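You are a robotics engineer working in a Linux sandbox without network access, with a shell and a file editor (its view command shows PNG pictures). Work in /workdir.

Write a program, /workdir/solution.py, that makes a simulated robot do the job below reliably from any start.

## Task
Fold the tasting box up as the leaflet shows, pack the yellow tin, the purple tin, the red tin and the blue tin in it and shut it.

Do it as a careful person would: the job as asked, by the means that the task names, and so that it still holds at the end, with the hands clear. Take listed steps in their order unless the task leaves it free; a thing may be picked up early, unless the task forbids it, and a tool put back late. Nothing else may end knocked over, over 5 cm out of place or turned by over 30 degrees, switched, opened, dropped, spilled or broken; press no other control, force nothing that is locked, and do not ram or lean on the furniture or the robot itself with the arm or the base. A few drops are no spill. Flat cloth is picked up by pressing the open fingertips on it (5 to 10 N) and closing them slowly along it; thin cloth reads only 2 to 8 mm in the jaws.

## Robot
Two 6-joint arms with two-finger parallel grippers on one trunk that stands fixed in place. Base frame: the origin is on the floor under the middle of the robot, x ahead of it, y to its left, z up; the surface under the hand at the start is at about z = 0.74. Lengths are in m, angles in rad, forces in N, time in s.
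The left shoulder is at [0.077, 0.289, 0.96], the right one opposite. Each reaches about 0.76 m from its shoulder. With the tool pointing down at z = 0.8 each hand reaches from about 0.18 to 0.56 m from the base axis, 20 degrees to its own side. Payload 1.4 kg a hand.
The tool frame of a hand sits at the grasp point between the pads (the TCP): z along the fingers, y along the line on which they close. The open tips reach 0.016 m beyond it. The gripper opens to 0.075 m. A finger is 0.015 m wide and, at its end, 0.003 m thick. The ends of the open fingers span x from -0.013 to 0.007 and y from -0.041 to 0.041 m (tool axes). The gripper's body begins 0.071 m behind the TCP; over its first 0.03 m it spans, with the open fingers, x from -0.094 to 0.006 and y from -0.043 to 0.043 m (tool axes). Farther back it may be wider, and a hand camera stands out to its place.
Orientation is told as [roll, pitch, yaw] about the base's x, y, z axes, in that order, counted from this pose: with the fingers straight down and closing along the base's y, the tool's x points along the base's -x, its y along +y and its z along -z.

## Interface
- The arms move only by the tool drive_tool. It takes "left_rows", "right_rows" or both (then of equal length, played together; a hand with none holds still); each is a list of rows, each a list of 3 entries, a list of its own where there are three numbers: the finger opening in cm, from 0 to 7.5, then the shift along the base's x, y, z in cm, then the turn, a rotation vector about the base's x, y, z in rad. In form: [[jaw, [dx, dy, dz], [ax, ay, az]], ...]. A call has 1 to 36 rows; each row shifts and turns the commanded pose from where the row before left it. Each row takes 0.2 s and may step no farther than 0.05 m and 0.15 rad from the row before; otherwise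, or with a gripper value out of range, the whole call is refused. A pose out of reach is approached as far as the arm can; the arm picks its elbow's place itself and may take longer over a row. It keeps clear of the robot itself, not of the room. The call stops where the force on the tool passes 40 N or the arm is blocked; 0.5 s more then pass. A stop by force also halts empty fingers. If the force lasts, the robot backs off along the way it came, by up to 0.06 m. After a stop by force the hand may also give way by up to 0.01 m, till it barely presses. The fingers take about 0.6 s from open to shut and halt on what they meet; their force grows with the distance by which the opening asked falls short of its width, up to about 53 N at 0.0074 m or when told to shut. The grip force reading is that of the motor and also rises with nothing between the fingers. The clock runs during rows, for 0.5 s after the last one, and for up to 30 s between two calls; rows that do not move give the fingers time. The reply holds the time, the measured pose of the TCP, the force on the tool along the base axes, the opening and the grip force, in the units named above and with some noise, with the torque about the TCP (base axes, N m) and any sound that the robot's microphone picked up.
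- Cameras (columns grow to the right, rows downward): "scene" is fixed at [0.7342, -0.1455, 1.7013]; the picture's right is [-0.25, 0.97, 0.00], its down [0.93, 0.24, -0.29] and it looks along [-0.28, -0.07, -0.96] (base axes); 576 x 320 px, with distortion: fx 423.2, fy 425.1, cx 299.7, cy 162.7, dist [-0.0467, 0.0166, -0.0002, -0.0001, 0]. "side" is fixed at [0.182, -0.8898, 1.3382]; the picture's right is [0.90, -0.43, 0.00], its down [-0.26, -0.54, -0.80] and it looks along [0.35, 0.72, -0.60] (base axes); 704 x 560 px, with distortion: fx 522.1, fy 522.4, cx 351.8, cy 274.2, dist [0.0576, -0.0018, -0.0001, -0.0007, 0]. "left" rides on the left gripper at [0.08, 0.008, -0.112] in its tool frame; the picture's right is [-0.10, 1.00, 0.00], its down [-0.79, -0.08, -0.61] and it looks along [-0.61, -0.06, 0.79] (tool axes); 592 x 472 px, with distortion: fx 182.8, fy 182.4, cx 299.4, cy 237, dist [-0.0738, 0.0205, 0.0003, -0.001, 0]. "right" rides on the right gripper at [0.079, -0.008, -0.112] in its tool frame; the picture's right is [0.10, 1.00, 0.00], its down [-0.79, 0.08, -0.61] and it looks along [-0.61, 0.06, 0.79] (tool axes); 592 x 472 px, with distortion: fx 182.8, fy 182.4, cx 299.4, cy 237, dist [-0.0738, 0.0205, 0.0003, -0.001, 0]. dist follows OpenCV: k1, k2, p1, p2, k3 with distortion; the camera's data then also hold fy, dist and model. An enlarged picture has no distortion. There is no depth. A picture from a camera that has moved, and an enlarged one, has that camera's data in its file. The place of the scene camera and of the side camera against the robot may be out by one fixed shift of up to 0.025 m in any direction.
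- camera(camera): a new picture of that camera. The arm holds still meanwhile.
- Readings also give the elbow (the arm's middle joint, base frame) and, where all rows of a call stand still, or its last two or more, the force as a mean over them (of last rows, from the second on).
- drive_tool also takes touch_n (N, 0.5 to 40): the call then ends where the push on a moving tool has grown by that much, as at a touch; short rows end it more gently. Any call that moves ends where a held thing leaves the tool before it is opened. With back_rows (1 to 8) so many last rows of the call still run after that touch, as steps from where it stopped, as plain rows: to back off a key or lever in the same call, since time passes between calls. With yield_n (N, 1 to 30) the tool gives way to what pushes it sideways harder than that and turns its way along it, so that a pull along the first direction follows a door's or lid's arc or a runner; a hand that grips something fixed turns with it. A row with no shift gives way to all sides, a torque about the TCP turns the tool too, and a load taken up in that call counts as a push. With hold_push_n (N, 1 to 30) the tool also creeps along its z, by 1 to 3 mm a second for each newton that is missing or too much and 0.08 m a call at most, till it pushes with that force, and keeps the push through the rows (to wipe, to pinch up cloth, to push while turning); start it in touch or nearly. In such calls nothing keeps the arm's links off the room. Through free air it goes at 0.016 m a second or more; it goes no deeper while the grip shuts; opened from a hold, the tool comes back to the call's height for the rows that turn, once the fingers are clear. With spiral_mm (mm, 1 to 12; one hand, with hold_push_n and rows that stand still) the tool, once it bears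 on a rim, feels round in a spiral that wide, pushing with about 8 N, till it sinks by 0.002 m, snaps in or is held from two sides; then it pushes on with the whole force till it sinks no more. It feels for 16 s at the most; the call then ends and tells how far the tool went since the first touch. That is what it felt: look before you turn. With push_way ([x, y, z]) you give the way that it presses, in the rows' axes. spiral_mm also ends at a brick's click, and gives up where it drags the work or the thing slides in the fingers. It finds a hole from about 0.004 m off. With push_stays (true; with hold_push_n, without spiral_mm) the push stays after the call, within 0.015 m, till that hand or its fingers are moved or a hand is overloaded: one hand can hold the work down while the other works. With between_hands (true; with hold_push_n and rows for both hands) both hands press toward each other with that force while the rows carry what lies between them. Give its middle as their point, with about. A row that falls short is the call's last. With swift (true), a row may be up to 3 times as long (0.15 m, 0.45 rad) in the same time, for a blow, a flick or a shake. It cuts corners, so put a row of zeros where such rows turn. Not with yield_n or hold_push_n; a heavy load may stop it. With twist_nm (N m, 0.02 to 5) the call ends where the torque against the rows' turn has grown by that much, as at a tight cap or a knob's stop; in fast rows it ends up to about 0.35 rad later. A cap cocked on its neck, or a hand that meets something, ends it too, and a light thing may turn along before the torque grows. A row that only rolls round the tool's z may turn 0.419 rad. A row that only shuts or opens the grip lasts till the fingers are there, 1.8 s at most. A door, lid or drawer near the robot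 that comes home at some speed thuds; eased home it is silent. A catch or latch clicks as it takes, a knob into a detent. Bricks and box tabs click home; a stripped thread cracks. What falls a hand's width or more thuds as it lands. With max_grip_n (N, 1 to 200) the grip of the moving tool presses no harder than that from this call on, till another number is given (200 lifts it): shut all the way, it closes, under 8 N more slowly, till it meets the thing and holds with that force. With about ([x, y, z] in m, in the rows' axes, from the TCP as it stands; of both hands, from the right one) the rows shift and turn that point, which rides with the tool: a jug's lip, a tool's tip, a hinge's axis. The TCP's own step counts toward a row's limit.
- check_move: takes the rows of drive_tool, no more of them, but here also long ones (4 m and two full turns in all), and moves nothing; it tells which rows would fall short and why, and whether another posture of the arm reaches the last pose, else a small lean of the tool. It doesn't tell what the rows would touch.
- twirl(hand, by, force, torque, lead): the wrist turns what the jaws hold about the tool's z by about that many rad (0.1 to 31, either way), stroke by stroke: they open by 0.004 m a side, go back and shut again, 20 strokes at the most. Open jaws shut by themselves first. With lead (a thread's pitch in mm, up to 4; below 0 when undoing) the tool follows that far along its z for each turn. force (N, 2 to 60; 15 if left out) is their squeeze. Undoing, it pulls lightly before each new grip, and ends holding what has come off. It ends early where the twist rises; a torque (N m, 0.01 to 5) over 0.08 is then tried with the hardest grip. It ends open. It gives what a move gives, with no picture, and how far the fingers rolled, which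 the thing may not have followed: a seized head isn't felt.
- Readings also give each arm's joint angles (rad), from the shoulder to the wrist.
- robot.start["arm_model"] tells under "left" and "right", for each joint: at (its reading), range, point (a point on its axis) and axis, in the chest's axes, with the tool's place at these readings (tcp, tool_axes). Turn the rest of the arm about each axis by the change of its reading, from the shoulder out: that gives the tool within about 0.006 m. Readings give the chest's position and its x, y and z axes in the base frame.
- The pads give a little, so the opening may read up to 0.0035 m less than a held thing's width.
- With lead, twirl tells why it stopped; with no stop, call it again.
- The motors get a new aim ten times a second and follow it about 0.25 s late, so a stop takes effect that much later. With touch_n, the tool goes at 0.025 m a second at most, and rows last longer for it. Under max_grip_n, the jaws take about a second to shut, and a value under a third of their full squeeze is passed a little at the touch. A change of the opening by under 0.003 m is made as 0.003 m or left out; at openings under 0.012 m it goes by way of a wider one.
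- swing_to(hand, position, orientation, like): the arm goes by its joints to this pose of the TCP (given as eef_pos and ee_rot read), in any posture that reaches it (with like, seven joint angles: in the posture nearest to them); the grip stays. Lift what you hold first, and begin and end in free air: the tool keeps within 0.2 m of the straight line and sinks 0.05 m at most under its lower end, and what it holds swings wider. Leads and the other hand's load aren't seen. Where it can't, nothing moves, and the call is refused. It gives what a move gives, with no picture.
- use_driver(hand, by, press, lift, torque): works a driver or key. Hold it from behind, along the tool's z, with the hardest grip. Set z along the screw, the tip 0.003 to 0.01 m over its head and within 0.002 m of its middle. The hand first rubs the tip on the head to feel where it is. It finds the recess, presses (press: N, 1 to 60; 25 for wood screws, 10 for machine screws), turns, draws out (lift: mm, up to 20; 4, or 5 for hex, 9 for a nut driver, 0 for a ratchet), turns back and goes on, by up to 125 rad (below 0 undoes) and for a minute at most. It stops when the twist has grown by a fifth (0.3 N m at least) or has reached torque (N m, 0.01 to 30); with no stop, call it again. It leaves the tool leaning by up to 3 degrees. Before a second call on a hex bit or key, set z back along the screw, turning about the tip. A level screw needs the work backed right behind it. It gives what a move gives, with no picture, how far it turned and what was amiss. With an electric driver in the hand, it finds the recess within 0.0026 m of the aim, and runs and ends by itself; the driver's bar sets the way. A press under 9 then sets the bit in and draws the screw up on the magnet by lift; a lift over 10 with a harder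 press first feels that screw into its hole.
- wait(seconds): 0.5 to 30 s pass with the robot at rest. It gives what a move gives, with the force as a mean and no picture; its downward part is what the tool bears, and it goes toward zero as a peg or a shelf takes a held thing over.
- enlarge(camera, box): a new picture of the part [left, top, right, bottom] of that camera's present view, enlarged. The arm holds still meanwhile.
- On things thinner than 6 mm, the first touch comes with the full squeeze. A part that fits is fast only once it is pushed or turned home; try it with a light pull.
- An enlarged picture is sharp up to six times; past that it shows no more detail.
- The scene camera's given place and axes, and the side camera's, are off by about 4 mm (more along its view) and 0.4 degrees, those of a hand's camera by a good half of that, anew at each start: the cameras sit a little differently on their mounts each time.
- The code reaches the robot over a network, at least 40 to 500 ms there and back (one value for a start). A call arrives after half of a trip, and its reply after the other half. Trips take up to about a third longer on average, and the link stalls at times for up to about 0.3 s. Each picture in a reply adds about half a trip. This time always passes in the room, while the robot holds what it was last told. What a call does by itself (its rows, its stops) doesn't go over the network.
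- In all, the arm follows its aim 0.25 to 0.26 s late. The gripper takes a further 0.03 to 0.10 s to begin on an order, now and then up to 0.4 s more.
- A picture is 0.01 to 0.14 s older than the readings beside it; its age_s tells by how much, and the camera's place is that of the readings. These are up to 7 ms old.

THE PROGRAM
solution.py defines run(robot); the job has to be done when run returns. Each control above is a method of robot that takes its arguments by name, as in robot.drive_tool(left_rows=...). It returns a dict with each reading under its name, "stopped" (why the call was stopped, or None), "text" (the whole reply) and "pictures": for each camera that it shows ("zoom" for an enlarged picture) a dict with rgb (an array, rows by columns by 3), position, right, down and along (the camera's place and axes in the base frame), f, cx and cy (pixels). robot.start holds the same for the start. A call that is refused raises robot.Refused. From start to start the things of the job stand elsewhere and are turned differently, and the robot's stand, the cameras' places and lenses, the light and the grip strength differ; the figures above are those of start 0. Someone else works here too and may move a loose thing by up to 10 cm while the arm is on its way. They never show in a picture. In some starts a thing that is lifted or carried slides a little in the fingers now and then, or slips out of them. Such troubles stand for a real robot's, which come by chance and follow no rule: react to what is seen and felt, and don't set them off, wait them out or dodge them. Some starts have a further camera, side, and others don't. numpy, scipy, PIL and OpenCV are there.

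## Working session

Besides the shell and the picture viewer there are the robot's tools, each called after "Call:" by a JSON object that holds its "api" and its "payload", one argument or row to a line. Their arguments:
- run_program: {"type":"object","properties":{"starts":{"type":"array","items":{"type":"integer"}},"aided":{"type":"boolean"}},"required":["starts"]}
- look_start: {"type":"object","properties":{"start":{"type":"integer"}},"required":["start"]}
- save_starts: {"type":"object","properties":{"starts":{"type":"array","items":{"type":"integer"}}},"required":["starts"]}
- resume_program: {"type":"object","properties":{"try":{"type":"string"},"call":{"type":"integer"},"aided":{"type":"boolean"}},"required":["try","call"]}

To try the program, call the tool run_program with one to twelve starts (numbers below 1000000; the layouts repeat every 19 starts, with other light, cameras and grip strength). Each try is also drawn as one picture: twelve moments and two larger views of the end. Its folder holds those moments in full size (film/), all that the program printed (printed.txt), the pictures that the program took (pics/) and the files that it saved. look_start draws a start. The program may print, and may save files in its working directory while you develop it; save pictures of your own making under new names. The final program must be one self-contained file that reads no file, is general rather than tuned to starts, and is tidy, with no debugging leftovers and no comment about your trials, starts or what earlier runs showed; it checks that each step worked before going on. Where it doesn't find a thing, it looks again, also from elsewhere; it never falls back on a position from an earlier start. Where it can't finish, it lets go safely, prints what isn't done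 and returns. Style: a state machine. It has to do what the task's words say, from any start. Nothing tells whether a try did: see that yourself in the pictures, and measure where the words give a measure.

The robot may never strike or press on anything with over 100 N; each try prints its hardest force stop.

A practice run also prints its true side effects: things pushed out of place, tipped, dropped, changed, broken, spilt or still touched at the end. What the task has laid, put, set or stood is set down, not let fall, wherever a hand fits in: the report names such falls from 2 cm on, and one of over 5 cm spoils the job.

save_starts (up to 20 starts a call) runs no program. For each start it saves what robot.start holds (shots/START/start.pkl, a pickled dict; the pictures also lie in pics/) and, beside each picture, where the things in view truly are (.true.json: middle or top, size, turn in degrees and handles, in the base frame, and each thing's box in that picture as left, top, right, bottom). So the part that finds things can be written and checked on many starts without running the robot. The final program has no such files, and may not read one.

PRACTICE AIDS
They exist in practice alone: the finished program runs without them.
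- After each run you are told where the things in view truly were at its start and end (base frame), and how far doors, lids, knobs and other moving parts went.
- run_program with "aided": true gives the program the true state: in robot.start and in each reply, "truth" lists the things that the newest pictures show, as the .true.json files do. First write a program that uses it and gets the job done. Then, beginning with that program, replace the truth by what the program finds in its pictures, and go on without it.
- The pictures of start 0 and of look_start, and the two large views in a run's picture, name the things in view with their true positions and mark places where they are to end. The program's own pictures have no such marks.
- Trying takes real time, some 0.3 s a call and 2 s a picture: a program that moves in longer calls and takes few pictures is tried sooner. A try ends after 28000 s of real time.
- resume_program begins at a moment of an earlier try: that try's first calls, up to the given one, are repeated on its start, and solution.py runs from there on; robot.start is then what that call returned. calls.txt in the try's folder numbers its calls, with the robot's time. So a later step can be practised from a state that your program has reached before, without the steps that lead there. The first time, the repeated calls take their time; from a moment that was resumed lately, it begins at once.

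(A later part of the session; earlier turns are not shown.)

```bash
cd /workdir && wc -l src/*.py && cat src/i_job.py
```

```text
   426 src/a_arm.py
   138 src/b_model.py
   504 src/d_see.py
    64 src/e_room.py
   202 src/f_poses.py
   346 src/g_hands.py
   408 src/h_folds.py
   237 src/i_job.py
  2325 total


# ---------------------------------------------------------------- the job

class State(enum.Enum):
    SURVEY = "finding the blank and the tins"
    RIGHT_SIDE = "raising the right side"
    LEFT_SIDE = "raising the left side"
    BACK_EARS = "folding the back ears in"
    FRONT_EARS = "folding the front ears in"
    FRONT_WALL = "folding the front wall over and locking it"
    PACK = "packing the tins"
    LID = "raising the back wall and the lid"
    WINGS = "folding the wings in"
    TUCK = "folding the tuck in"
    SHUT = "shutting the lid"
    DONE = "done"


SPOTS = ((-33, -33), (-33, 33), (29, -33), (29, 33))
SURVEYS = [((0.29, 0.2, 0.9), (0.31, -0.2, 0.9)), ((0.24, 0.36, 0.93), (0.27, -0.4, 0.93)), ((0.4, 0.2, 0.92), (0.38, -0.12, 0.92))]
ATTEMPTS = 4


class Job(Folder):
    """The state machine: each state does one step, checks it and gives the next state."""

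    def __init__(self, robot):
        super().__init__(robot)
        self.state, self.failures = State.SURVEY, dict.fromkeys(State, 0)

    def run(self):
        while self.state is not State.DONE:
            try:
                self.state = getattr(self, self.state.name.lower())()
            except Exception as trouble:
                self.failures[self.state] += 1
                self.let_go()
                if self.failures[self.state] >= ATTEMPTS * (2 if self.state in (State.RIGHT_SIDE, State.PACK) else 1):
                    states = list(State)
                    print("Stopped: %s. Not done: %s." % (trouble, "; ".join(each.value for each in states[states.index(self.state):-1])))
                    return
                self.take_stock()
        print("The box is folded, packed and shut.")

    def take_stock(self):
        """After trouble: the box may have moved, and the creases in hand may stand anyhow."""
        if self.state is State.SURVEY:
            return
        loose = {State.RIGHT_SIDE: carried_by("right side"), State.LEFT_SIDE: carried_by("left side"),
                 State.BACK_EARS: ("left back ear", "right back ear"), State.FRONT_EARS: ("left front ear", "right front ear"),
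                 State.FRONT_WALL: FRONT, State.PACK: ()}.get(self.state, carried_by("back wall"))
        self.eyes.belief.moved(0.01, 3 * DEG)
        for cameras in (["scene"], ["zoom", "left", "right"]):
            self.expect(20, dict.fromkeys(loose))
            self.eyes.look(cameras)
            self.eyes.follow_tins()
        if self.state in (State.RIGHT_SIDE, State.LEFT_SIDE):
            self.berths = plan_berths(self.body, self.table)
        if self.state is State.SHUT and self.lid_angle() < 120:
            self.expect(1, {name: min(self.fold(name), 86) for name in WINGS})
            self.state = State.WINGS

    def least_lift(self):
        """The angle at which a flap counts as lifted off the table; more is asked after each failure."""
        return min(8 + 3 * self.failures[self.state], 14)

    def survey(self):
        views, found = [], False
        self.eyes.belief.forget(Belief.BOX, [0.02, 0.02, 0.1])
        for places in [None] + SURVEYS:
            for arm, place in zip(self.body.arms, places or ()):
                self.travel(arm, Pose(place, DOWN), OPEN).go()
            for camera in ("scene", "right", "left"):
                found = self.eyes.look([camera], *(() if found else (0.24, 64 * DEG))) or found
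                views += self.eyes.seen
                self.eyes.spot_tins(views[-1], set(TINS) - set(self.tins) if camera == "right" else TINS)
            if places and found and len(self.tins) == len(TINS):
                break
        if not found:
            raise Trouble("the blank is not in sight")
        if len(self.tins) < len(TINS):
            self.seek_tins(set(TINS) - set(self.tins))
        self.eyes.table = Table([self.eyes.belief.placed(view) for view in views], self.box, list(self.tins.values()))
        self.berths = plan_berths(self.body, self.table)
        return State.RIGHT_SIDE

    def side(self, name):
        self.make_room(name)
        self.travel(self.left, fingertips(self.box, self.left, (200, 0, 130), 20)).go()
        for flap in STAGES[:2] if self.berths["left side"] == self.berths[name] else (name,):
            self.lift_flap(flap, self.least_lift())
        for top in (156, 162) if name == "right side" else (163, 166):
            if self.fold(name) < 85:
                self.raise_side(name, top)
        if self.fold(name) < max(80, 84 - 2 * self.failures[self.state]):
            raise Trouble("the %s does not stay up" % name)

    def right_side(self):
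        self.side("right side")
        return State.LEFT_SIDE

    def left_side(self):
        self.side("left side")
        return State.BACK_EARS

    def ears(self, stage, arm):
        holder, names = self.body.other(arm), ["%s %s" % (hand, stage[:-1]) for hand in ("left", "right")]
        self.make_room(stage)
        self.hover(arm)
        self.hover(holder, OPEN)
        self.see(holder)
        self.hold_down(holder, stage, 18)
        for name in names:
            for most in (147, 147, 153):
                if self.fold(name) < 78:
                    self.fold_ear(arm, name, most)
        self.lift_off(holder)
        if min(self.fold(name) for name in names) < 70:
            raise Trouble("the %s do not stay in" % stage)

    def back_ears(self):
        self.ears("back ears", self.right)
        return State.FRONT_EARS

    def front_ears(self):
        self.ears("front ears", self.left)
        return State.FRONT_WALL

    def front_wall(self):
        self.make_room("front wall")
        if sum(self.fold(name) for name in FRONT) < self.least_lift() + 2:
            self.rest(self.left)
            self.lift_flap("inner wall", self.least_lift())
        self.hold_down(self.right, "front wall", 25)
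        if self.fold("front wall") < 80:
            self.roll_front()
        else:
            self.straddle_front()
        for along in (0, 40, -40) if self.seat_tabs() else ():
            if along == 0 or self.body.clicks < 2:
                self.press_wall_top(along)
        self.lift_off(self.right)
        if self.body.clicks < 2:
            self.expect(20, dict.fromkeys(FRONT, 60))
            raise Trouble("the tabs did not click home")
        self.expect(0.5, dict.fromkeys(("front wall", "left side", "right side", "left front ear", "right front ear"), 90))
        self.expect(0.5, {"wall top": 95, "inner wall": 85})
        self.hover(self.left, OPEN)
        self.see(self.left)
        return State.PACK

    def unpacked(self):
        """The tins that are not on a spot in the box, those astray in it first, and the spots that are free."""
        spots, colours = list(SPOTS), []
        for colour in TINS:
            if colour not in self.tins:
                self.seek_tins([colour])
            taken = [spot for spot in spots if np.linalg.norm((self.tins[colour] - self.box.at(*spot))[:2]) < 0.015]
            spots.remove(taken[0]) if taken else colours.append(colour)
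        return sorted(colours, key=lambda colour: not self.box.holds(self.tins[colour])), spots

    def check_tins(self):
        """Looks into the box from above; tells whether all tins are in their places."""
        self.travel(self.left, fingertips(self.box, self.left, (10, 0, 120), 10), OPEN).go(max_grip_n=FULL_GRIP)
        self.see(self.left)
        unseen = set(TINS) - set(self.eyes.spot_tins(self.eyes.seen[-1], TINS, 0.8))
        if unseen:
            self.rest(self.left)
            self.eyes.spot_tins(self.eyes.view("zoom"), unseen, 0.8)
        return not self.unpacked()[0]

    def pack(self):
        self.rest(self.right)
        for _ in range(12):
            colours, spots = self.unpacked()
            if not colours and self.check_tins():
                self.tins.clear()
                return State.LID
            for colour in colours[:1]:
                astray = self.box.holds(self.tins[colour])
                spot = min(spots, key=lambda each: astray * np.linalg.norm(self.tins[colour] - self.box.at(*each)))
                if not astray and self.plan_carry(colour, self.box.at(*spot, 3))[0] < 0:
                    self.park(colour, self.needed_room("front wall"))
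                self.carry(colour, lambda: self.box.at(*spot, 3))
        raise Trouble("not all tins are in their places")

    def lid(self):
        self.slide()
        self.hold_front()
        if self.lid_angle() < 8:
            self.lift_flap("tuck", self.least_lift())
        if self.lid_angle() < 48:
            self.raise_lid()
        if self.lid_angle() < 48:
            raise Trouble("the lid does not stay up")
        return State.WINGS

    def wings(self):
        self.slide()
        self.hold_front()
        for name in WINGS:
            for least in (87.5, 87.5, 85):
                if self.fold(name) < least:
                    self.fold_wing(name)
            if self.fold(name) < 78:
                raise Trouble("the %s does not stay in" % name)
        return State.TUCK

    def tuck(self):
        self.slide()
        self.press_front()
        for least in (44, 40):
            if self.fold("tuck") < least:
                self.fold_tuck()
        if self.fold("tuck") < 35:
            raise Trouble("the tuck does not stay in")
        return State.SHUT

    def shut(self):
        self.slide()
        self.press_front()
        self.raise_back()
        self.bring_lid_over()
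        self.tuck_in()
        self.expect(2, {"back wall": 88, "tuck": 85})
        self.expect(4, {"lid": 94})
        self.rest(self.right)
        self.see(self.left)
        if self.lid_angle() < 173:
            raise Trouble("the lid does not stay shut")
        self.rest(self.left)
        return State.DONE


def run(robot):
    Job(robot).run()
```

```bash
cd /workdir && cat src/a_arm.py
```

```text
"""Folds the tasting box, packs the four tins in it and shuts it."""
import contextlib
import copy
import enum
import re

import cv2
import numpy as np
from scipy.optimize import least_squares
from scipy.spatial.transform import Rotation

X, Y, Z = np.eye(3)
MM = 0.001
DEG = np.pi / 180
TABLE = 0.74
DOWN = np.diag([-1.0, 1.0, -1.0])


class Trouble(Exception):
    """A step did not work."""


def turn(vector):
    return cv2.Rodrigues(np.asarray(vector, float))[0]


def turn_of(matrix):
    return Rotation.from_matrix(matrix).as_rotvec()


def unit(vector):
    return np.asarray(vector, float) / np.linalg.norm(vector)


def heading(angle):
    return np.array([np.cos(angle), np.sin(angle), 0.0])


def wrap(angle):
    return (angle + np.pi) % (2 * np.pi) - np.pi


# ---------------------------------------------------------------- the arms

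JOINT_LOW = np.array([-2.58, -1.53, 0.45, -1.535, -1.535, -2.059])
JOINT_HIGH = np.array([2.58, 2.05, 3.054, 1.535, 1.535, 2.059])
JOINT_STIFFNESS = np.array([80.0, 80.0, 80.0, 10.0, 10.0, 10.0])
JOINT_FLEX = np.array([0.0005, 0.0005, 0.0005, 0.009, 0.009, 0.009])
HAND_WEIGHT, HAND_MIDDLE = np.array([0, 0, -9.0]), np.array([-0.04, 0, -0.11])
UPPER_ARM, FOREARM, FOREARM_RISE, WRIST = 0.264, 0.245, 0.06, 0.074
WRIST_TO_TCP = np.array([0.044, 0.0, 0.1663])
TIP = 0.016
OPEN = 0.075
ROW_TIME = 0.2


class Pose:
    """Place p and axes R of a TCP."""

    def __init__(self, p, R):
        self.p, self.R = np.array(p, float), np.array(R, float)

    @staticmethod
    def of_tip(tip, R):
        return Pose(tip - TIP * R[:, 2], R)

    @property
    def tip(self):
        return self.p + TIP * self.R[:, 2]

    def shifted(self, shift):
        return Pose(self.p + shift, self.R)

    def back(self, length):
        return self.shifted(-length * self.R[:, 2])

    def turned(self, vector, about):
        R = turn(vector)
        return Pose(about + R @ (self.p - about), R @ self.R)

    def toward(self, other, share):
        R = turn(share * turn_of(other.R @ self.R.T)) @ self.R
        return Pose.of_tip(self.tip + share * (other.tip - self.tip), R)

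    def distance(self, other):
        return np.linalg.norm(other.p - self.p), np.linalg.norm(turn_of(other.R @ self.R.T))


def tool_axes(closing, pointing=-Z):
    """Axes of a tool whose fingers point one way and close along another."""
    z = unit(pointing)
    y = unit(closing - z * (closing @ z))
    return np.column_stack([np.cross(y, z), y, z])


def hand_balls(side, jaw):
    """Balls (x, y, z, radius; tool axes) that cover a hand."""
    finger = [(4, 13, 1.3, 3), (-3, 13, 1.3, 3), (3, 3, 2.5, 4), (-13, 3, 2.5, 4), (-5, 3, 2.5, 4), (2, -10, 4, 5),
              (-24, -10, 4, 5), (-11, -10, 4, 5), (0, -25, 7, 7), (-18, -25, 7, 7), (-36, -25, 7, 7), (-3, -42, 11, 10),
              (-27, -42, 11, 10), (-50, -42, 10, 9), (-6, -62, 14, 13), (-32, -62, 14, 13), (-58, -62, 14, 13),
              (-85, -66, 13, 11)]
    balls = [(x, s * (jaw / MM / 2 + y), z, r) for s in (-1, 1) for x, z, y, r in finger]
    balls += [(x, y, -81, 13) for x in (-82, -57, -31, -6) for y in (-34, -17, 0, 17, 34)]
    balls += [(-44, 0, z, 30) for z in (-110, -135, -160, -175)] + [(-82, 0, -100, 16)] + [(-82, y, -65, 12) for y in (-28, -14, 0, 14, 28)]
    balls += [(x, 8 * side, -125, 8) for x in (0, 20, 40, 60)] + [(88, 8 * side, -121, 17)]
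    return np.array(balls) * MM


HAND = len(hand_balls(1, 0))


def gap_between(first, second):
    apart = np.linalg.norm(first[:, None, :3] - second[None, :, :3], axis=2)
    return (apart - first[:, None, 3] - second[None, :, 3]).min()


def gap_to_trunk(balls):
    """How far these balls are from the room round the beam in front of the robot, which it keeps its hands out of."""
    outside = np.maximum(np.maximum(balls[:, :3] - [0.155, 0.42, 0.851], [-0.1, -0.42, 0.8] - balls[:, :3]), 0)
    return (np.linalg.norm(outside, axis=1) - balls[:, 3]).min() - 0.012


class Kinematics:
    """Geometry and springiness of one arm; side is 1 for the left and -1 for the right.

    Its poses are true ones: offset holds by how much the joints stand off their readings.
    """

    def __init__(self, side):
        self.side, self.offset = side, np.zeros(6)
        self.root = np.array([0.06, 0.3 * side, 0.96])

    def joints(self, pose):
        """Joint angles that reach a pose, or None."""
        wrist = pose.p - pose.R @ WRIST_TO_TCP - self.root
        swing = np.arctan2(wrist[1], wrist[0])
        axes = turn(-swing * Z) @ pose.R
        lean = np.arcsin(np.clip(axes[1, 2], -1, 1))
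        pitch = (np.arctan2(-axes[2, 2], axes[0, 2]) + np.pi / 2) % (2 * np.pi) - np.pi / 2
        x = (turn(pitch * Y) @ turn(lean * Z)).T @ axes[:, 0]
        out = np.hypot(wrist[0], wrist[1]) - 0.02 - WRIST * np.cos(pitch)
        up = wrist[2] + WRIST * np.sin(pitch)
        lower, span = np.hypot(FOREARM, FOREARM_RISE), np.hypot(out, up)
        at_shoulder = (UPPER_ARM ** 2 + span ** 2 - lower ** 2) / (2 * UPPER_ARM * span)
        at_elbow = (UPPER_ARM ** 2 + lower ** 2 - span ** 2) / (2 * UPPER_ARM * lower)
        if max(abs(at_shoulder), abs(at_elbow)) > 1:
            return None
        shoulder = np.arctan2(out, up) - np.arccos(at_shoulder)
        elbow = np.arccos(-at_elbow) + np.arctan2(FOREARM_RISE, FOREARM)
        return np.array([swing, shoulder, elbow, pitch - shoulder - elbow + np.pi / 2, lean, np.arctan2(x[1], -x[2])])

    def links(self, q):
        """A point on each joint and the axes of the link beyond it."""
        offsets = [self.root, 0.02 * X, UPPER_ARM * Z, np.array([FOREARM, 0, FOREARM_RISE]), WRIST * X, 0 * X]
        turns = [q[0] * Z, q[1] * Y, (q[2] - np.pi / 2) * Y, q[3] * Y, q[4] * Z, q[5] * X]
        p, R, out = np.zeros(3), np.eye(3), []
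        for offset, vector in zip(offsets, turns):
            p, R = p + R @ offset, R @ turn(vector)
            out.append((p, R))
        return out

    def pose(self, q):
        p, R = self.links(q)[-1]
        R = np.column_stack([-R[:, 2], R[:, 1], R[:, 0]])
        return Pose(p + R @ WRIST_TO_TCP, R)

    def margin(self, pose):
        """How far (rad) the nearest joint is from its stop at a pose; negative out of reach."""
        q = self.joints(pose)
        return -1.0 if q is None else min((q - self.offset - JOINT_LOW).min(), (JOINT_HIGH - q + self.offset).min())

    def eased(self, pose):
        """The pose, with the hand leaned about its tip toward the shoulder as far as is needed to reach it."""
        axis = unit(np.cross(pose.tip - self.root, Z))
        leaned = [pose.turned(angle * axis, pose.tip) for angle in np.arange(0, 45, 3) * DEG]
        margins = np.array([self.margin(each) for each in leaned])
        return leaned[np.argmax(margins >= min(0.1, margins.max() - 0.02))]

    def rates(self, q, at):
        """How a point that rides on the hand moves (3 rows) and how the hand turns (3 rows) with each joint."""
        axes = [(p, R[:, axis]) for (p, R), axis in zip(self.links(q), (2, 1, 1, 1, 2, 0))]
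        points, ways = np.array(axes).transpose(1, 0, 2)
        return np.vstack([np.cross(ways, at - points).T, ways.T])

    def torques(self, q, pose, force, point):
        return force @ self.rates(q, pose.p + pose.R @ point)[:3]

    def hand(self, pose, jaw):
        balls = hand_balls(self.side, jaw)
        balls[:, :3] = pose.p + balls[:, :3] @ pose.R.T
        return balls

    def balls(self, pose, jaw):
        """Balls (base frame) that cover the hand and the forearm."""
        hand, q = self.hand(pose, jaw), self.joints(pose)
        if q is None:
            return hand
        (elbow, A), (bend, B), (wrist, _) = self.links(q)[2:5]
        points = [wrist + B @ (0.06 * Z), wrist + B @ (0.03 * Z), bend + B @ [0.035, 0, 0.04], bend + 0.015 * B[:, 1],
                  bend - 0.015 * B[:, 1], elbow]
        points += [bend + t * (elbow + A @ [0.03, 0, 0.06] - bend) for t in np.linspace(0.15, 1, 6)]
        points += [elbow + t * (self.root - elbow) for t in (0.2, 0.4, 0.6, 0.8, 1.0)] + [self.root - 0.05 * Z, self.root - 0.1 * Z]
        return np.vstack([hand, np.c_[points, np.full(len(points), 0.036)]])

    def ease(self, pose, jaw=0.0):
        """How freely the arm takes a pose: below 0 not at all, from 1 on with ease."""
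        margin = (self.margin(pose) - 0.02) / 0.2
        if margin < -1:
            return margin
        balls = self.balls(self.pose(self.joints(pose) - self.offset), jaw)
        hand, shoulder = balls[:HAND], balls[-5:]
        return min(margin, (gap_to_trunk(hand) - 0.004) / 0.02, (gap_between(hand, shoulder) - 0.045) / 0.02)


class Arm(Kinematics):
    """One arm: moves are queued with to(), by(), swing() and stay(), and played by go()."""

    def __init__(self, body, name, side):
        super().__init__(side)
        self.body, self.name = body, name
        self.jaw, self.sent, self.astray, self.afloat = min(OPEN, self.gap), self.read, False, True
        self.push, self.point = np.zeros(3), TIP * Z
        self.relax()

    @property
    def read(self):
        reading = self.body.reading
        tilt = Rotation.from_euler("xyz", reading[self.name + "_ee_rot"]).as_matrix()
        return Pose(reading[self.name + "_eef_pos"], tilt @ DOWN)

    @property
    def now(self):
        pose = self.read
        q = self.joints(pose)
        if q is None:
            return pose
        load = self.torques(q, pose, HAND_WEIGHT, HAND_MIDDLE) - self.torques(q, pose, self.push, self.point)
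        return self.pose(q + self.offset + JOINT_FLEX * load)

    @property
    def gap(self):
        return self.body.reading[self.name + "_finger_gap"]

    @property
    def grip(self):
        return self.body.reading[self.name + "_grip_force"]

    @property
    def force(self):
        return np.array(self.body.reading[self.name + "_wrist_force"])

    def give_up(self):
        """After a stop the robot aims at where it is."""
        self.push, self.point, self.sent, self.astray = np.zeros(3), TIP * Z, self.read, True
        self.relax()

    def regain(self):
        """After a stop the robot's aim is known only roughly; in free air it is given anew."""
        body, angles = self.body, Rotation.from_matrix(self.sent.R @ DOWN).as_euler("xyz")
        with contextlib.suppress(body.robot.Refused):
            body.reading = body.robot.swing_to(hand=self.name, position=self.sent.p.tolist(), orientation=angles.tolist(),
                                               like=list(body.reading[self.name + "_joint angles"]))
            self.astray = bool(body.reading["stopped"])

    def relax(self):
        """Drops what is queued; the next move begins where the hand is, without a push."""
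        self.aim, self.command, self.steps = self.now, self.sent, []
        self.push, self.point = np.zeros(3), TIP * Z

    def correct(self, offset):
        q = self.joints(self.aim)
        if q is not None:
            self.aim = self.pose(q + offset - self.offset)
        self.offset = offset

    def loaded(self, aim, push, point):
        """What to command so that the soft arm stands at aim and pushes as asked at a point of the tool."""
        q = self.joints(aim)
        if q is None:
            raise Trouble("the %s arm cannot reach there" % self.name)
        load = self.torques(q, aim, push, point)
        sag = JOINT_FLEX * (self.torques(q, aim, HAND_WEIGHT, HAND_MIDDLE) - load)
        return self.pose(np.clip(q - self.offset - sag + load / JOINT_STIFFNESS, JOINT_LOW - [0, 0, 0.15, 0, 0, 0], JOINT_HIGH))

    def allowed(self, aim, jaw, push, point):
        """The command for an aim, kept off the trunk: by pushing a little ahead as well, or else by standing farther ahead."""
        for ahead in np.linspace(0, 0.22, 12):
            command = self.loaded(aim, push + ahead * np.linalg.norm(push) * X, point)
            if gap_to_trunk(self.hand(command, jaw)) >= 0:
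                return command
        while gap_to_trunk(self.hand(command, jaw)) < 0:
            command = command.shifted(MM * X)
        return command

    def queue(self, aim, jaw, push, point):
        self.command = self.allowed(aim, max(jaw, self.gap), push, point)
        self.aim, self.jaw, self.push, self.point, self.afloat = aim, jaw, push, point, False
        self.steps.append((self.command, jaw))

    def to(self, aim=None, jaw=None, speed=0.12, spin=0.6, push=None, point=None, rows=1):
        """Goes straight to aim, while the push (N, at a point of the tool) changes evenly to the one given."""
        start, old_push, old_point = self.aim, self.push, self.point
        aim = start if aim is None else aim
        jaw = self.jaw if jaw is None else jaw
        push = old_push if push is None else push + np.zeros(3)
        point = old_point if point is None else point
        length, angle = start.distance(aim)
        time = max(length / speed, angle / spin, np.linalg.norm(push - old_push) / 30)
        count = max(rows, int(np.ceil(time / ROW_TIME - 1e-6)))
        for t in np.arange(1, count + 1) / count:
            self.queue(start.toward(aim, t), jaw, old_push + t * (push - old_push), old_point + t * (point - old_point))
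        return self

    def by(self, shift, **how):
        return self.to(self.aim.shifted(shift), **how)

    def rise(self, height, **how):
        return self.to(self.eased(self.aim.shifted(height * Z)), **how)

    def stay(self, seconds, jaw=None):
        return self.to(jaw=jaw, rows=int(round(seconds / ROW_TIME)))

    def clamp(self, grip):
        """Plays what is queued, then shuts the fingers and waits till they stand still."""
        self.to(jaw=0, rows=5).go(max_grip_n=grip)
        for _ in range(6):
            gap = self.gap
            if self.grip > 0.6 * min(grip, 30):
                break
            self.stay(0.6).go()
            if gap - self.gap < 0.7 * MM:
                break
        return self.gap

    def shortfall(self, most):
        """The further push (N, this much at most) that would take the soft arm's tip to where it aims."""
        rates = self.rates(self.joints(self.aim), self.aim.tip)[:3]
        more = np.linalg.solve(rates * (1 / JOINT_STIFFNESS + JOINT_FLEX) @ rates.T, self.aim.tip - self.now.tip)
        return more * min(1, most / (np.linalg.norm(more) + 1e-9))

    def room(self, poses, jaw=0.0):
        """Like ease, with the other arm where it aims."""
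        other = self.body.other(self)
        others = other.balls(other.aim, other.jaw)
        return min(min(self.ease(pose, jaw), (gap_between(self.balls(pose, jaw), others) - 0.012) / 0.02) for pose in poses)

    def joint_path(self, start, aim):
        first, last = self.joints(start), self.joints(aim)
        if first is None or last is None:
            raise Trouble("the %s arm cannot reach there" % self.name)
        count = int(np.abs(last - first).max() / 0.1) + 1
        return [self.pose(first + t * (last - first)) for t in np.arange(1, count + 1) / count]

    def follow(self, poses, jaw=None):
        for pose in poses:
            self.queue(pose, self.jaw if jaw is None else jaw, np.zeros(3), self.point)
        return self

    def swing(self, aim, jaw=None):
        """Goes to aim by the joints."""
        return self.follow(self.joint_path(self.aim, aim), jaw)

    def go(self, **options):
        self.body.go(**options)


class Body:
    """The robot with its two arms and its newest reading."""

    def __init__(self, robot):
        self.robot, self.reading, self.clicks = robot, robot.start, 0
        self.left, self.right = self.arms = Arm(self, "left", 1), Arm(self, "right", -1)

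    def other(self, arm):
        return self.left if arm is self.right else self.right

    def send(self, tracks, first, options):
        """Plays as many steps from the first on as one call holds; gives the step that each row belongs to."""
        rows, owners, before = {arm: [] for arm in tracks}, [], {arm: arm.sent for arm in tracks}
        for index in range(first, len(next(iter(tracks.values())))):
            sizes = np.array([arm.sent.distance(track[index][0]) for arm, track in tracks.items()])
            parts = int((sizes / [0.048, 0.145]).max()) + 1
            if len(owners) + parts > 36:
                break
            for arm, track in tracks.items():
                command, jaw = track[index]
                shift, vector = (command.p - arm.sent.p) * 100 / parts, turn_of(command.R @ arm.sent.R.T) / parts
                rows[arm] += [[float(np.clip(jaw, 0, OPEN) * 100), shift.tolist(), vector.tolist()]] * parts
                arm.sent = command
            owners += [index] * parts
        try:
            self.reading = self.robot.drive_tool(**{arm.name + "_rows": each for arm, each in rows.items()}, **options)
        except self.robot.Refused as refusal:
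            for arm, command in before.items():
                arm.sent = command
            raise Trouble(str(refusal)) from None
        self.clicks += sum(sounds.count("click") for sounds in re.findall(r"heard: (.*)", self.reading["text"]))
        return owners

    def go(self, carrying=False, **options):
        """Plays the queued steps of both arms. Card that slides between the pads stops a call; then it goes on."""
        count = max(len(arm.steps) for arm in self.arms)
        tracks = {arm: arm.steps + [(arm.command, arm.jaw)] * (count - len(arm.steps)) for arm in self.arms}
        moving, done, slips = [arm for arm in self.arms if arm.steps], 0, 0
        self.left.steps, self.right.steps = [], []
        while done < count:
            owners = self.send({arm: tracks[arm] for arm in moving}, done, options)
            stop, done, options = self.reading["stopped"], owners[-1] + 1, {}
            if stop and "left the tool" in stop and not carrying and slips < 4:
                row = re.search(r"row (\d+)", stop)
                done = owners[min(int(row[1]), len(owners)) - 1] if row else owners[-1]
                moving, slips = self.arms, slips + 1
                for arm in self.arms:
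                    arm.sent, arm.astray = arm.read, True
            elif stop:
                for arm in self.arms:
                    arm.give_up()
                raise Trouble(stop)
            elif short := re.search(r"(\w+) hand out of reach.*?row (\d+)", self.reading["text"]):
                index = owners[min(int(short[2]), len(owners)) - 1]
                for arm in moving:
                    arm.sent, arm.astray = tracks[arm][max(0, index - (arm.name == short[1]))][0], True
                raise Trouble("the %s hand fell short" % short[1])
        for arm in self.arms:
            if arm.astray and arm.afloat:
                arm.regain()
```

```bash
cd /workdir && cat src/g_hands.py
```

```text
# ---------------------------------------------------------------- getting about, and moving things

RESTS = {"left": Pose([0.27, 0.3, 0.92], DOWN), "right": Pose([0.3, -0.44, 0.92], DOWN)}
TIN_GRIP, FULL_GRIP, NARROW = 31, 200, 0.058
SLIDING = 0.35


class Hands:
    """Moves that all steps use."""

    def __init__(self, robot):
        self.body = Body(robot)
        self.left, self.right = self.body.arms
        self.eyes, self.berths, self.held = Eyes(self.body), {}, None
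        self.tins = self.eyes.tins

    @property
    def box(self):
        return self.eyes.box

    @property
    def table(self):
        return self.eyes.table

    def expect(self, doubt, angles):
        """These creases should now stand at about these angles (degrees; None for where they were)."""
        for name, angle in angles.items():
            self.eyes.belief.expect(name, self.box.folds[name] / DEG if angle is None else angle, doubt)

    def fold(self, name):
        return self.box.folds[name] / DEG

    def lid_angle(self):
        """How far the lid has come up from the table (degrees); at 180 it is shut."""
        return self.fold("back wall") + self.fold("lid")

    def see(self, arm, leeway=0.025):
        """Looks at the box from above and with a hand's camera; it has to be where it was."""
        before = self.box
        if not (self.eyes.look(["zoom", arm.name]) or self.eyes.look(["scene"])):
            raise Trouble("the box is not in sight")
        self.eyes.follow_tins()
        shift, yaw = before.distance(self.box)
        if shift > leeway or yaw > 8 * leeway:
            raise Trouble("the box has moved")

    def clearance(self, arm, pose, jaw, above=0.0):
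        """The least distance from an arm at a pose to all else, without its parts that are lower than above."""
        balls, other = arm.balls(pose, jaw), self.body.other(arm)
        balls = balls[balls[:, 2] - balls[:, 3] > TABLE + above] if above else balls
        least = min(gap_between(balls, other.balls(other.aim, other.jaw)), gap_to_tins(balls, self.tins.values()),
                    0.02 * arm.ease(pose, jaw) + 0.015, (balls[:, 2] - balls[:, 3]).min() - TABLE)
        return min(least, self.box.gap(balls), self.table.gap(balls).min()) if self.table else least

    def room(self, arm, poses, jaw):
        """How freely an arm takes some poses, with regard to the robot and the leaflet; ample from 1 on."""
        return min(arm.room(poses, jaw), *(self.table.gap(arm.balls(pose, jaw)).min() / 0.012 for pose in poses))

    def travel(self, arm, aim, jaw=None):
        """Queues the clearest of some ways to aim."""
        jaw = arm.jaw if jaw is None else jaw

        def way(lift):
            stops = [arm.aim] + [arm.eased(pose.shifted(lift * Z)) for pose in (arm.aim, aim) if lift] + [aim]
            return [pose for start, end in zip(stops, stops[1:]) for pose in arm.joint_path(start, end)]

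        best = (np.inf, way(0))
        for lift in (0, 0.03, 0.06, 0.1, 0.15):
            if best[0] > lift / 10 and all(arm.margin(arm.eased(pose.shifted(lift * Z))) > 0 for pose in (arm.aim, aim)):
                poses = way(lift)
                cost = lift / 10 + sum(max(0, 1 - self.clearance(arm, pose, jaw) / 0.02) ** 2 for pose in poses[:-1])
                best = min(best, (cost, poses), key=lambda pair: pair[0])
        arm.follow(best[1], jaw).afloat = True
        return arm

    def hover(self, arm, jaw=None):
        """Takes a hand over its end of the box."""
        self.travel(arm, fingertips(self.box, arm, (130 * arm.side, 0, 118), 13), jaw).go(max_grip_n=FULL_GRIP)

    def rest(self, arm):
        if max(arm.aim.distance(RESTS[arm.name])) > 0.01:
            self.travel(arm, RESTS[arm.name], OPEN).go(max_grip_n=FULL_GRIP)

    @staticmethod
    def land(arm, pose, press, point=TIP * Z):
        arm.to(pose, speed=0.016).to(push=-press * Z, point=point).go()

    @staticmethod
    def lift_off(arm):
        arm.to(push=0).to(arm.aim.back(0.02)).rise(0.06).go()

    def hold_down(self, arm, stage, press):
        pose = fingertips(self.box, arm, *HOLDS[stage])
        self.travel(arm, pose.shifted(0.09 * Z), 0).go(max_grip_n=FULL_GRIP)
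        arm.to(pose.shifted(0.009 * Z), speed=0.08).go()
        self.land(arm, pose, press)
        miss = arm.now.tip - arm.aim.tip
        if miss[2] > 0.015:
            raise Trouble("the %s hand met something over the base" % arm.name)
        arm.by(miss * [0.5, 0.5, 0])

    def let_go(self):
        """Sets down what is held, and takes both hands off the work."""
        for arm in self.body.arms:
            arm.relax()
        if self.held is not None:
            self.set_down()
        for arm in (self.right, self.left):
            try:
                arm.to(jaw=min(OPEN, arm.gap + 0.012), rows=4)
                if self.clearance(arm, arm.aim, arm.jaw) < 0.02:
                    away = np.clip(0.025 - gap_to_trunk(arm.hand(arm.aim, arm.jaw)), 0, 0.02) * X
                    arm.to(arm.eased(arm.aim.back(0.06).shifted(away)), speed=0.06)
                arm.go(max_grip_n=FULL_GRIP)
                self.rest(arm)
            except Trouble:
                arm.relax()

    # ------------------------------------------------------------ tins

    def holds_tin(self):
        return 0.028 < self.left.gap < 0.054 and self.left.grip > 8

    def set_down(self):
        """Takes the tin in the left hand back to where it stood."""
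        left, over, self.held = self.left, self.held, None
        try:
            if self.holds_tin():
                left.rise(max(0, over.tip[2] - left.aim.tip[2])).swing(over).by(-0.06 * Z, speed=0.05)
                left.by(-0.012 * Z, speed=0.016).to(push=-3 * Z).go(carrying=True)
        except Trouble:
            pass
        left.relax()

    def tin_yaw(self, colour, place, lean, jaw):
        """The merit and the yaw of the best hold round a tin at a place."""
        others = [each for name, each in self.tins.items() if name != colour]
        best = (-np.inf, 0.0)
        for yaw in np.array(sorted(range(-110, 111, 10), key=abs)) * DEG:
            pose, cost = tin_hold(self.left, place, yaw, lean), 0.05 * abs(yaw)
            merit = min(1, self.left.ease(pose, jaw), self.left.ease(pose.shifted(0.072 * Z), jaw)) if 1 - cost > best[0] else -np.inf
            if merit - cost > max(best[0], -1):
                balls = self.left.balls(pose, jaw)
                merit = min(merit, (self.table.gap(balls).min() - 0.005) / 0.012, gap_to_tins(balls, others) / 0.012,
                            self.box.gap(balls) / 0.011, ((balls[:, 2] - balls[:, 3]).min() - TABLE) / 0.008)
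            best = max(best, (merit - cost, yaw))
        return best

    def plan_carry(self, colour, goal):
        """The merit of the best way to take a tin to a goal, with the hand's lean and its first and last yaw."""
        best = (-np.inf, 0.0, 0.0, 0.0)
        for lean in np.array(sorted(range(-30, 51, 5), key=abs)) * DEG:
            cost = 0.3 * abs(lean)
            if 1 - cost > best[0]:
                there, last = self.tin_yaw(colour, goal, lean, NARROW)
                if there - cost > best[0]:
                    here, first = self.tin_yaw(colour, self.tins[colour], lean, 0.07)
                    best = max(best, (min(here, there) - cost, lean, first, last))
        return best

    def seek_tins(self, colours):
        """Looks for tins, from one place after another."""
        missing = set(colours)
        for place in (None, (0.3, 0.25), (0.42, 0.16), (0.34, 0.02), (0.24, 0.36), (0.46, 0.3), (0.36, -0.1)):
            if place:
                self.travel(self.left, self.left.eased(Pose([*place, 0.92], DOWN)), OPEN).go(max_grip_n=FULL_GRIP)
            for camera in ("scene", "left") if place else ("scene",):
                missing -= set(self.eyes.spot_tins(self.eyes.view(camera), missing))
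                if not missing:
                    return
        raise Trouble("the %s tin is not in sight" % min(missing))

    def sight_tin(self, colour, grasp):
        """Looks at a tin from just over it and, as the trunk may hide it there, from farther out; tells whether it was seen."""
        left, farther = self.left, grasp.shifted(0.07 * (X + Z))
        self.travel(left, grasp.shifted(0.072 * Z), OPEN).to(grasp.shifted(0.04 * Z)).stay(0.4).go(max_grip_n=FULL_GRIP)
        if self.eyes.spot_tins(self.eyes.view("left"), [colour], 0.4):
            return True
        if self.clearance(left, farther, OPEN) < 0.01:
            return False
        left.to(grasp.shifted(0.072 * Z)).to(farther).stay(0.4).go()
        seen = self.eyes.spot_tins(self.eyes.view("left"), [colour], 0.4)
        left.to(grasp.shifted(0.072 * Z)).to(grasp.shifted(0.04 * Z)).go()
        return bool(seen)

    def pick(self, colour, goal):
        """Takes a tin up; gives the hand's lean, its yaw at the goal, and how much higher it holds the tin than meant."""
        left = self.left
        for _ in range(4):
            if colour not in self.tins:
                self.seek_tins([colour])
            planned = self.tins[colour]
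            merit, lean, first, last = self.plan_carry(colour, goal)
            if merit < -0.6:
                raise Trouble("the %s tin is out of reach" % colour)
            if not self.sight_tin(colour, tin_hold(left, planned, first, lean)):
                del self.tins[colour]
            elif np.linalg.norm(self.tins[colour] - planned) < 0.022:
                grasp = tin_hold(left, self.tins[colour], first, lean)
                left.to(grasp.shifted(0.035 * Z), rows=2).to(grasp, jaw=0.07, speed=0.05).go()
                if (left.now.tip - grasp.tip)[2] < 0.009:
                    left.clamp(TIN_GRIP)
                    if self.holds_tin():
                        self.held = left.aim.shifted(0.072 * Z)
                        del self.tins[colour]
                        return lean, last, (left.now.tip - grasp.tip)[2]
                left.stay(0.6, jaw=OPEN).by(0.04 * Z)
            left.rise(0.03).go(max_grip_n=FULL_GRIP)
        raise Trouble("the %s tin could not be gripped" % colour)

    def carry(self, colour, goal):
        """Takes a tin to the place that goal gives, high enough to pass over the other tins and the walls."""
        left, packing = self.left, self.box.holds(goal())
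        height = 0.048 if max(self.box.folds.values()) < 30 * DEG else 0.072
        lean, yaw, higher = self.pick(colour, goal())

        def over(rise):
            return tin_hold(left, goal(), yaw, lean).shifted((higher + rise) * Z)

        left.by(height * Z, speed=0.08).swing(over(height - 0.003))
        for _ in range(3):
            left.stay(0.4).go(carrying=True)
            if packing and self.holds_tin():
                self.see(left, 0.03)
            left.to(over(height - 0.008), rows=2).to(over(0.009), speed=0.05).to(over(0), speed=0.016).to(push=-3 * Z)
            left.go(carrying=True)
            if not self.holds_tin():
                raise Trouble("the %s tin slipped" % colour)
            if (left.now.tip - left.aim.tip)[2] < 0.016:
                self.held, self.tins[colour] = None, goal()
                left.to(push=0, jaw=NARROW, rows=3).by(0.072 * Z, speed=0.07).go(max_grip_n=FULL_GRIP)
                self.eyes.spot_tins(self.eyes.view("left"), [colour], 0.8)
                return
            self.eyes.belief.moved(0.005)
            left.to(push=0).to(over(height - 0.003), speed=0.06)
        left.go(carrying=True)
        raise Trouble("something is in the way of the %s tin" % colour)

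    def needed_room(self, stage):
        """Balls over all that the box and the left hand will sweep from a stage on."""
        stages = STAGES[STAGES.index(stage):]
        stops = [self.box] + [self.box.place(*self.berths[each]) for each in stages]
        balls = [self.left.balls(pose, gap) for each, box in zip(stages, stops[1:])
                 for arm, gap, ways in stage_poses(self.body, box, each) if arm is self.left for way in ways for pose in way]
        for start, end in zip(stops, stops[1:]):
            for box in (start.toward(end, share) for share in np.linspace(0, 1, 2 + int(start.distance(end)[0] / 0.02))[1:]):
                outline = box.rims()
                balls += [np.pad(np.vstack([outline, (outline + box.centre) / 2]) * [1, 1, 0] + TABLE * Z, ((0, 0), (0, 1))),
                          self.left.balls(fingertips(box, self.left, (130, 0, 3), 25), 0)]
        return np.vstack(balls)

    def park(self, colour, needed):
        """Sets a tin down on the table where it is not in the way and can be taken again."""
        places = square_grid(0.2, 0.0125) + [0.41, 0.25, TABLE]
        reach = np.linalg.norm((places - self.left.root)[:, :2], axis=1)
        spare = [self.table.margin(places) - 0.045, self.table.gap(np.pad(places, ((0, 0), (0, 1)))) - 0.065, 0.58 - reach, reach - 0.19,
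                 [gap_to_tins(needed, [place]) - 0.024 for place in places],
                 [self.box.gap(np.array([[*place, TIN_RADIUS]])) - 0.02 for place in places]]
        spare += [np.linalg.norm(places - each, axis=1) - 0.075 for name, each in self.tins.items() if name != colour]
        costs = 0.15 * np.linalg.norm(places - self.tins[colour], axis=1) - np.minimum(np.min(spare, axis=0), 0.012) * 4
        best = (-np.inf, None)
        for _ in range(8):
            index = costs.argmin()
            if costs[index] < 0.12 and best[0] < 0.4:
                best = max(best, (self.plan_carry(colour, places[index])[0], index))
                costs[np.linalg.norm(places - places[index], axis=1) < 0.03] = np.inf
        if best[0] < -0.6:
            return False
        self.carry(colour, lambda: places[best[1]])
        return True

    def clear_tins(self, stage):
        """Parks the tins that are in the way of a stage or the later ones."""
        for _ in range(8):
            if len(self.tins) < len(TINS):
                self.seek_tins(set(TINS) - set(self.tins))
            needed = self.needed_room(stage)
            gaps = sorted((gap_to_tins(needed, [place]), colour) for colour, place in self.tins.items())
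            if gaps[0][0] > 0.008:
                return
            self.rest(self.right)
            if not any(self.park(colour, needed) for gap, colour in gaps if gap <= 0.008):
                break
        raise Trouble("there is no room for the tins")

    # ------------------------------------------------------------ the box as a whole

    def drag_track(self, arm, goal, spots):
        """The merit and the poses of the best fingertip track along which a hand can draw the box to a goal."""
        boxes, best = [self.box.toward(goal, share) for share in np.linspace(0, 1, 9)], (-np.inf, None)
        for rank, (u, v, lean) in enumerate((u, v, lean) for v in (0, -45) for lean in (10, 25, 40) for u in spots):
            track = [Pose.of_tip(box.at(u, v, 3), leaning(boxes[4], arm, lean)) for box in boxes]
            merit = min(1, arm.room([track[0].shifted(0.05 * Z)] + track[::4]), self.clearance(arm, track[0], 0, 0.015) / 0.01,
                        self.table.margin(np.array([track[0].tip, track[-1].tip])).min() / 0.02) - 0.02 * rank
            best = max(best, (merit, track), key=lambda pair: pair[0])
        return best

    def drag(self, goal):
        """Draws the box over the table under the fingertips of both hands, or of the right one where the left falls short."""
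        left, right, press = self.left, self.right, 8
        self.travel(left, RESTS["left"].shifted(-0.08 * Y), 0).go(max_grip_n=FULL_GRIP)
        tracks = {right: self.drag_track(right, goal, (-170, -115, -230, -45))[1]}
        self.travel(right, tracks[right][0].shifted(0.07 * Z), 0).go(max_grip_n=FULL_GRIP)
        merit, track = self.drag_track(left, goal, (115, 150, 50) if self.fold("inner wall") < 5 else (115, 50))
        if merit > 0.1:
            tracks[left] = track
            self.travel(left, track[0].shifted(0.07 * Z)).go()
        else:
            goal = goal.place(*goal.centre[:2], self.box.yaw)
            tracks[right] = self.drag_track(right, goal, (-45, -115, 0))[1]
        for arm, track in tracks.items():
            arm.to(track[0].shifted(0.07 * Z)).to(track[0].shifted(0.01 * Z), speed=0.08)
        self.body.go()
        for arm, track in tracks.items():
            arm.to(track[0], speed=0.016).to(push=-press * Z)
        self.body.go()
        rows = int(max(track[0].distance(track[1])[0] for track in tracks.values()) / 0.012) + 1
        for arm, track in tracks.items():
            miss, way = (arm.now.tip - track[0].tip) * [1, 1, 0], track[-1].tip - track[-2].tip
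            pull = SLIDING * press * way / (np.linalg.norm(way) + 0.5 * MM)
            for pose in track[1:]:
                arm.to(pose.shifted(miss), push=pull - press * Z, rows=rows, speed=np.inf)
        self.eyes.belief.moved(0.008, 3 * DEG, (*goal.centre[:2], goal.yaw))
        self.body.go()
        for _ in range(2):
            for arm in tracks:
                arm.to(push=arm.push + arm.shortfall(2) * [1, 1, 0], rows=3)
            self.body.go()
        for arm in tracks:
            arm.to(arm.now, push=-2 * Z, rows=3).to(push=0).rise(0.1)
        self.body.go()
        self.see(left if left in tracks else right, np.inf)

    def make_room(self, stage):
        """Brings the box to its berth for a stage, with the tins out of the way."""
        for attempt in range(5):
            self.clear_tins(stage)
            goal = self.box.place(*self.berths[stage])
            (shift, yaw), ease = self.box.distance(goal), stage_ease(self.body, self.table, self.box, stage)
            enough = min(0.6, stage_ease(self.body, self.table, goal, stage) - 0.2) - 0.15 * attempt
            if shift < 0.005 and yaw < 1.5 * DEG or ease > enough and shift < 0.016 + 0.003 * attempt and yaw < (4 + attempt) * DEG:
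                return
            self.drag(goal)
        raise Trouble("the box could not be brought within reach")
```

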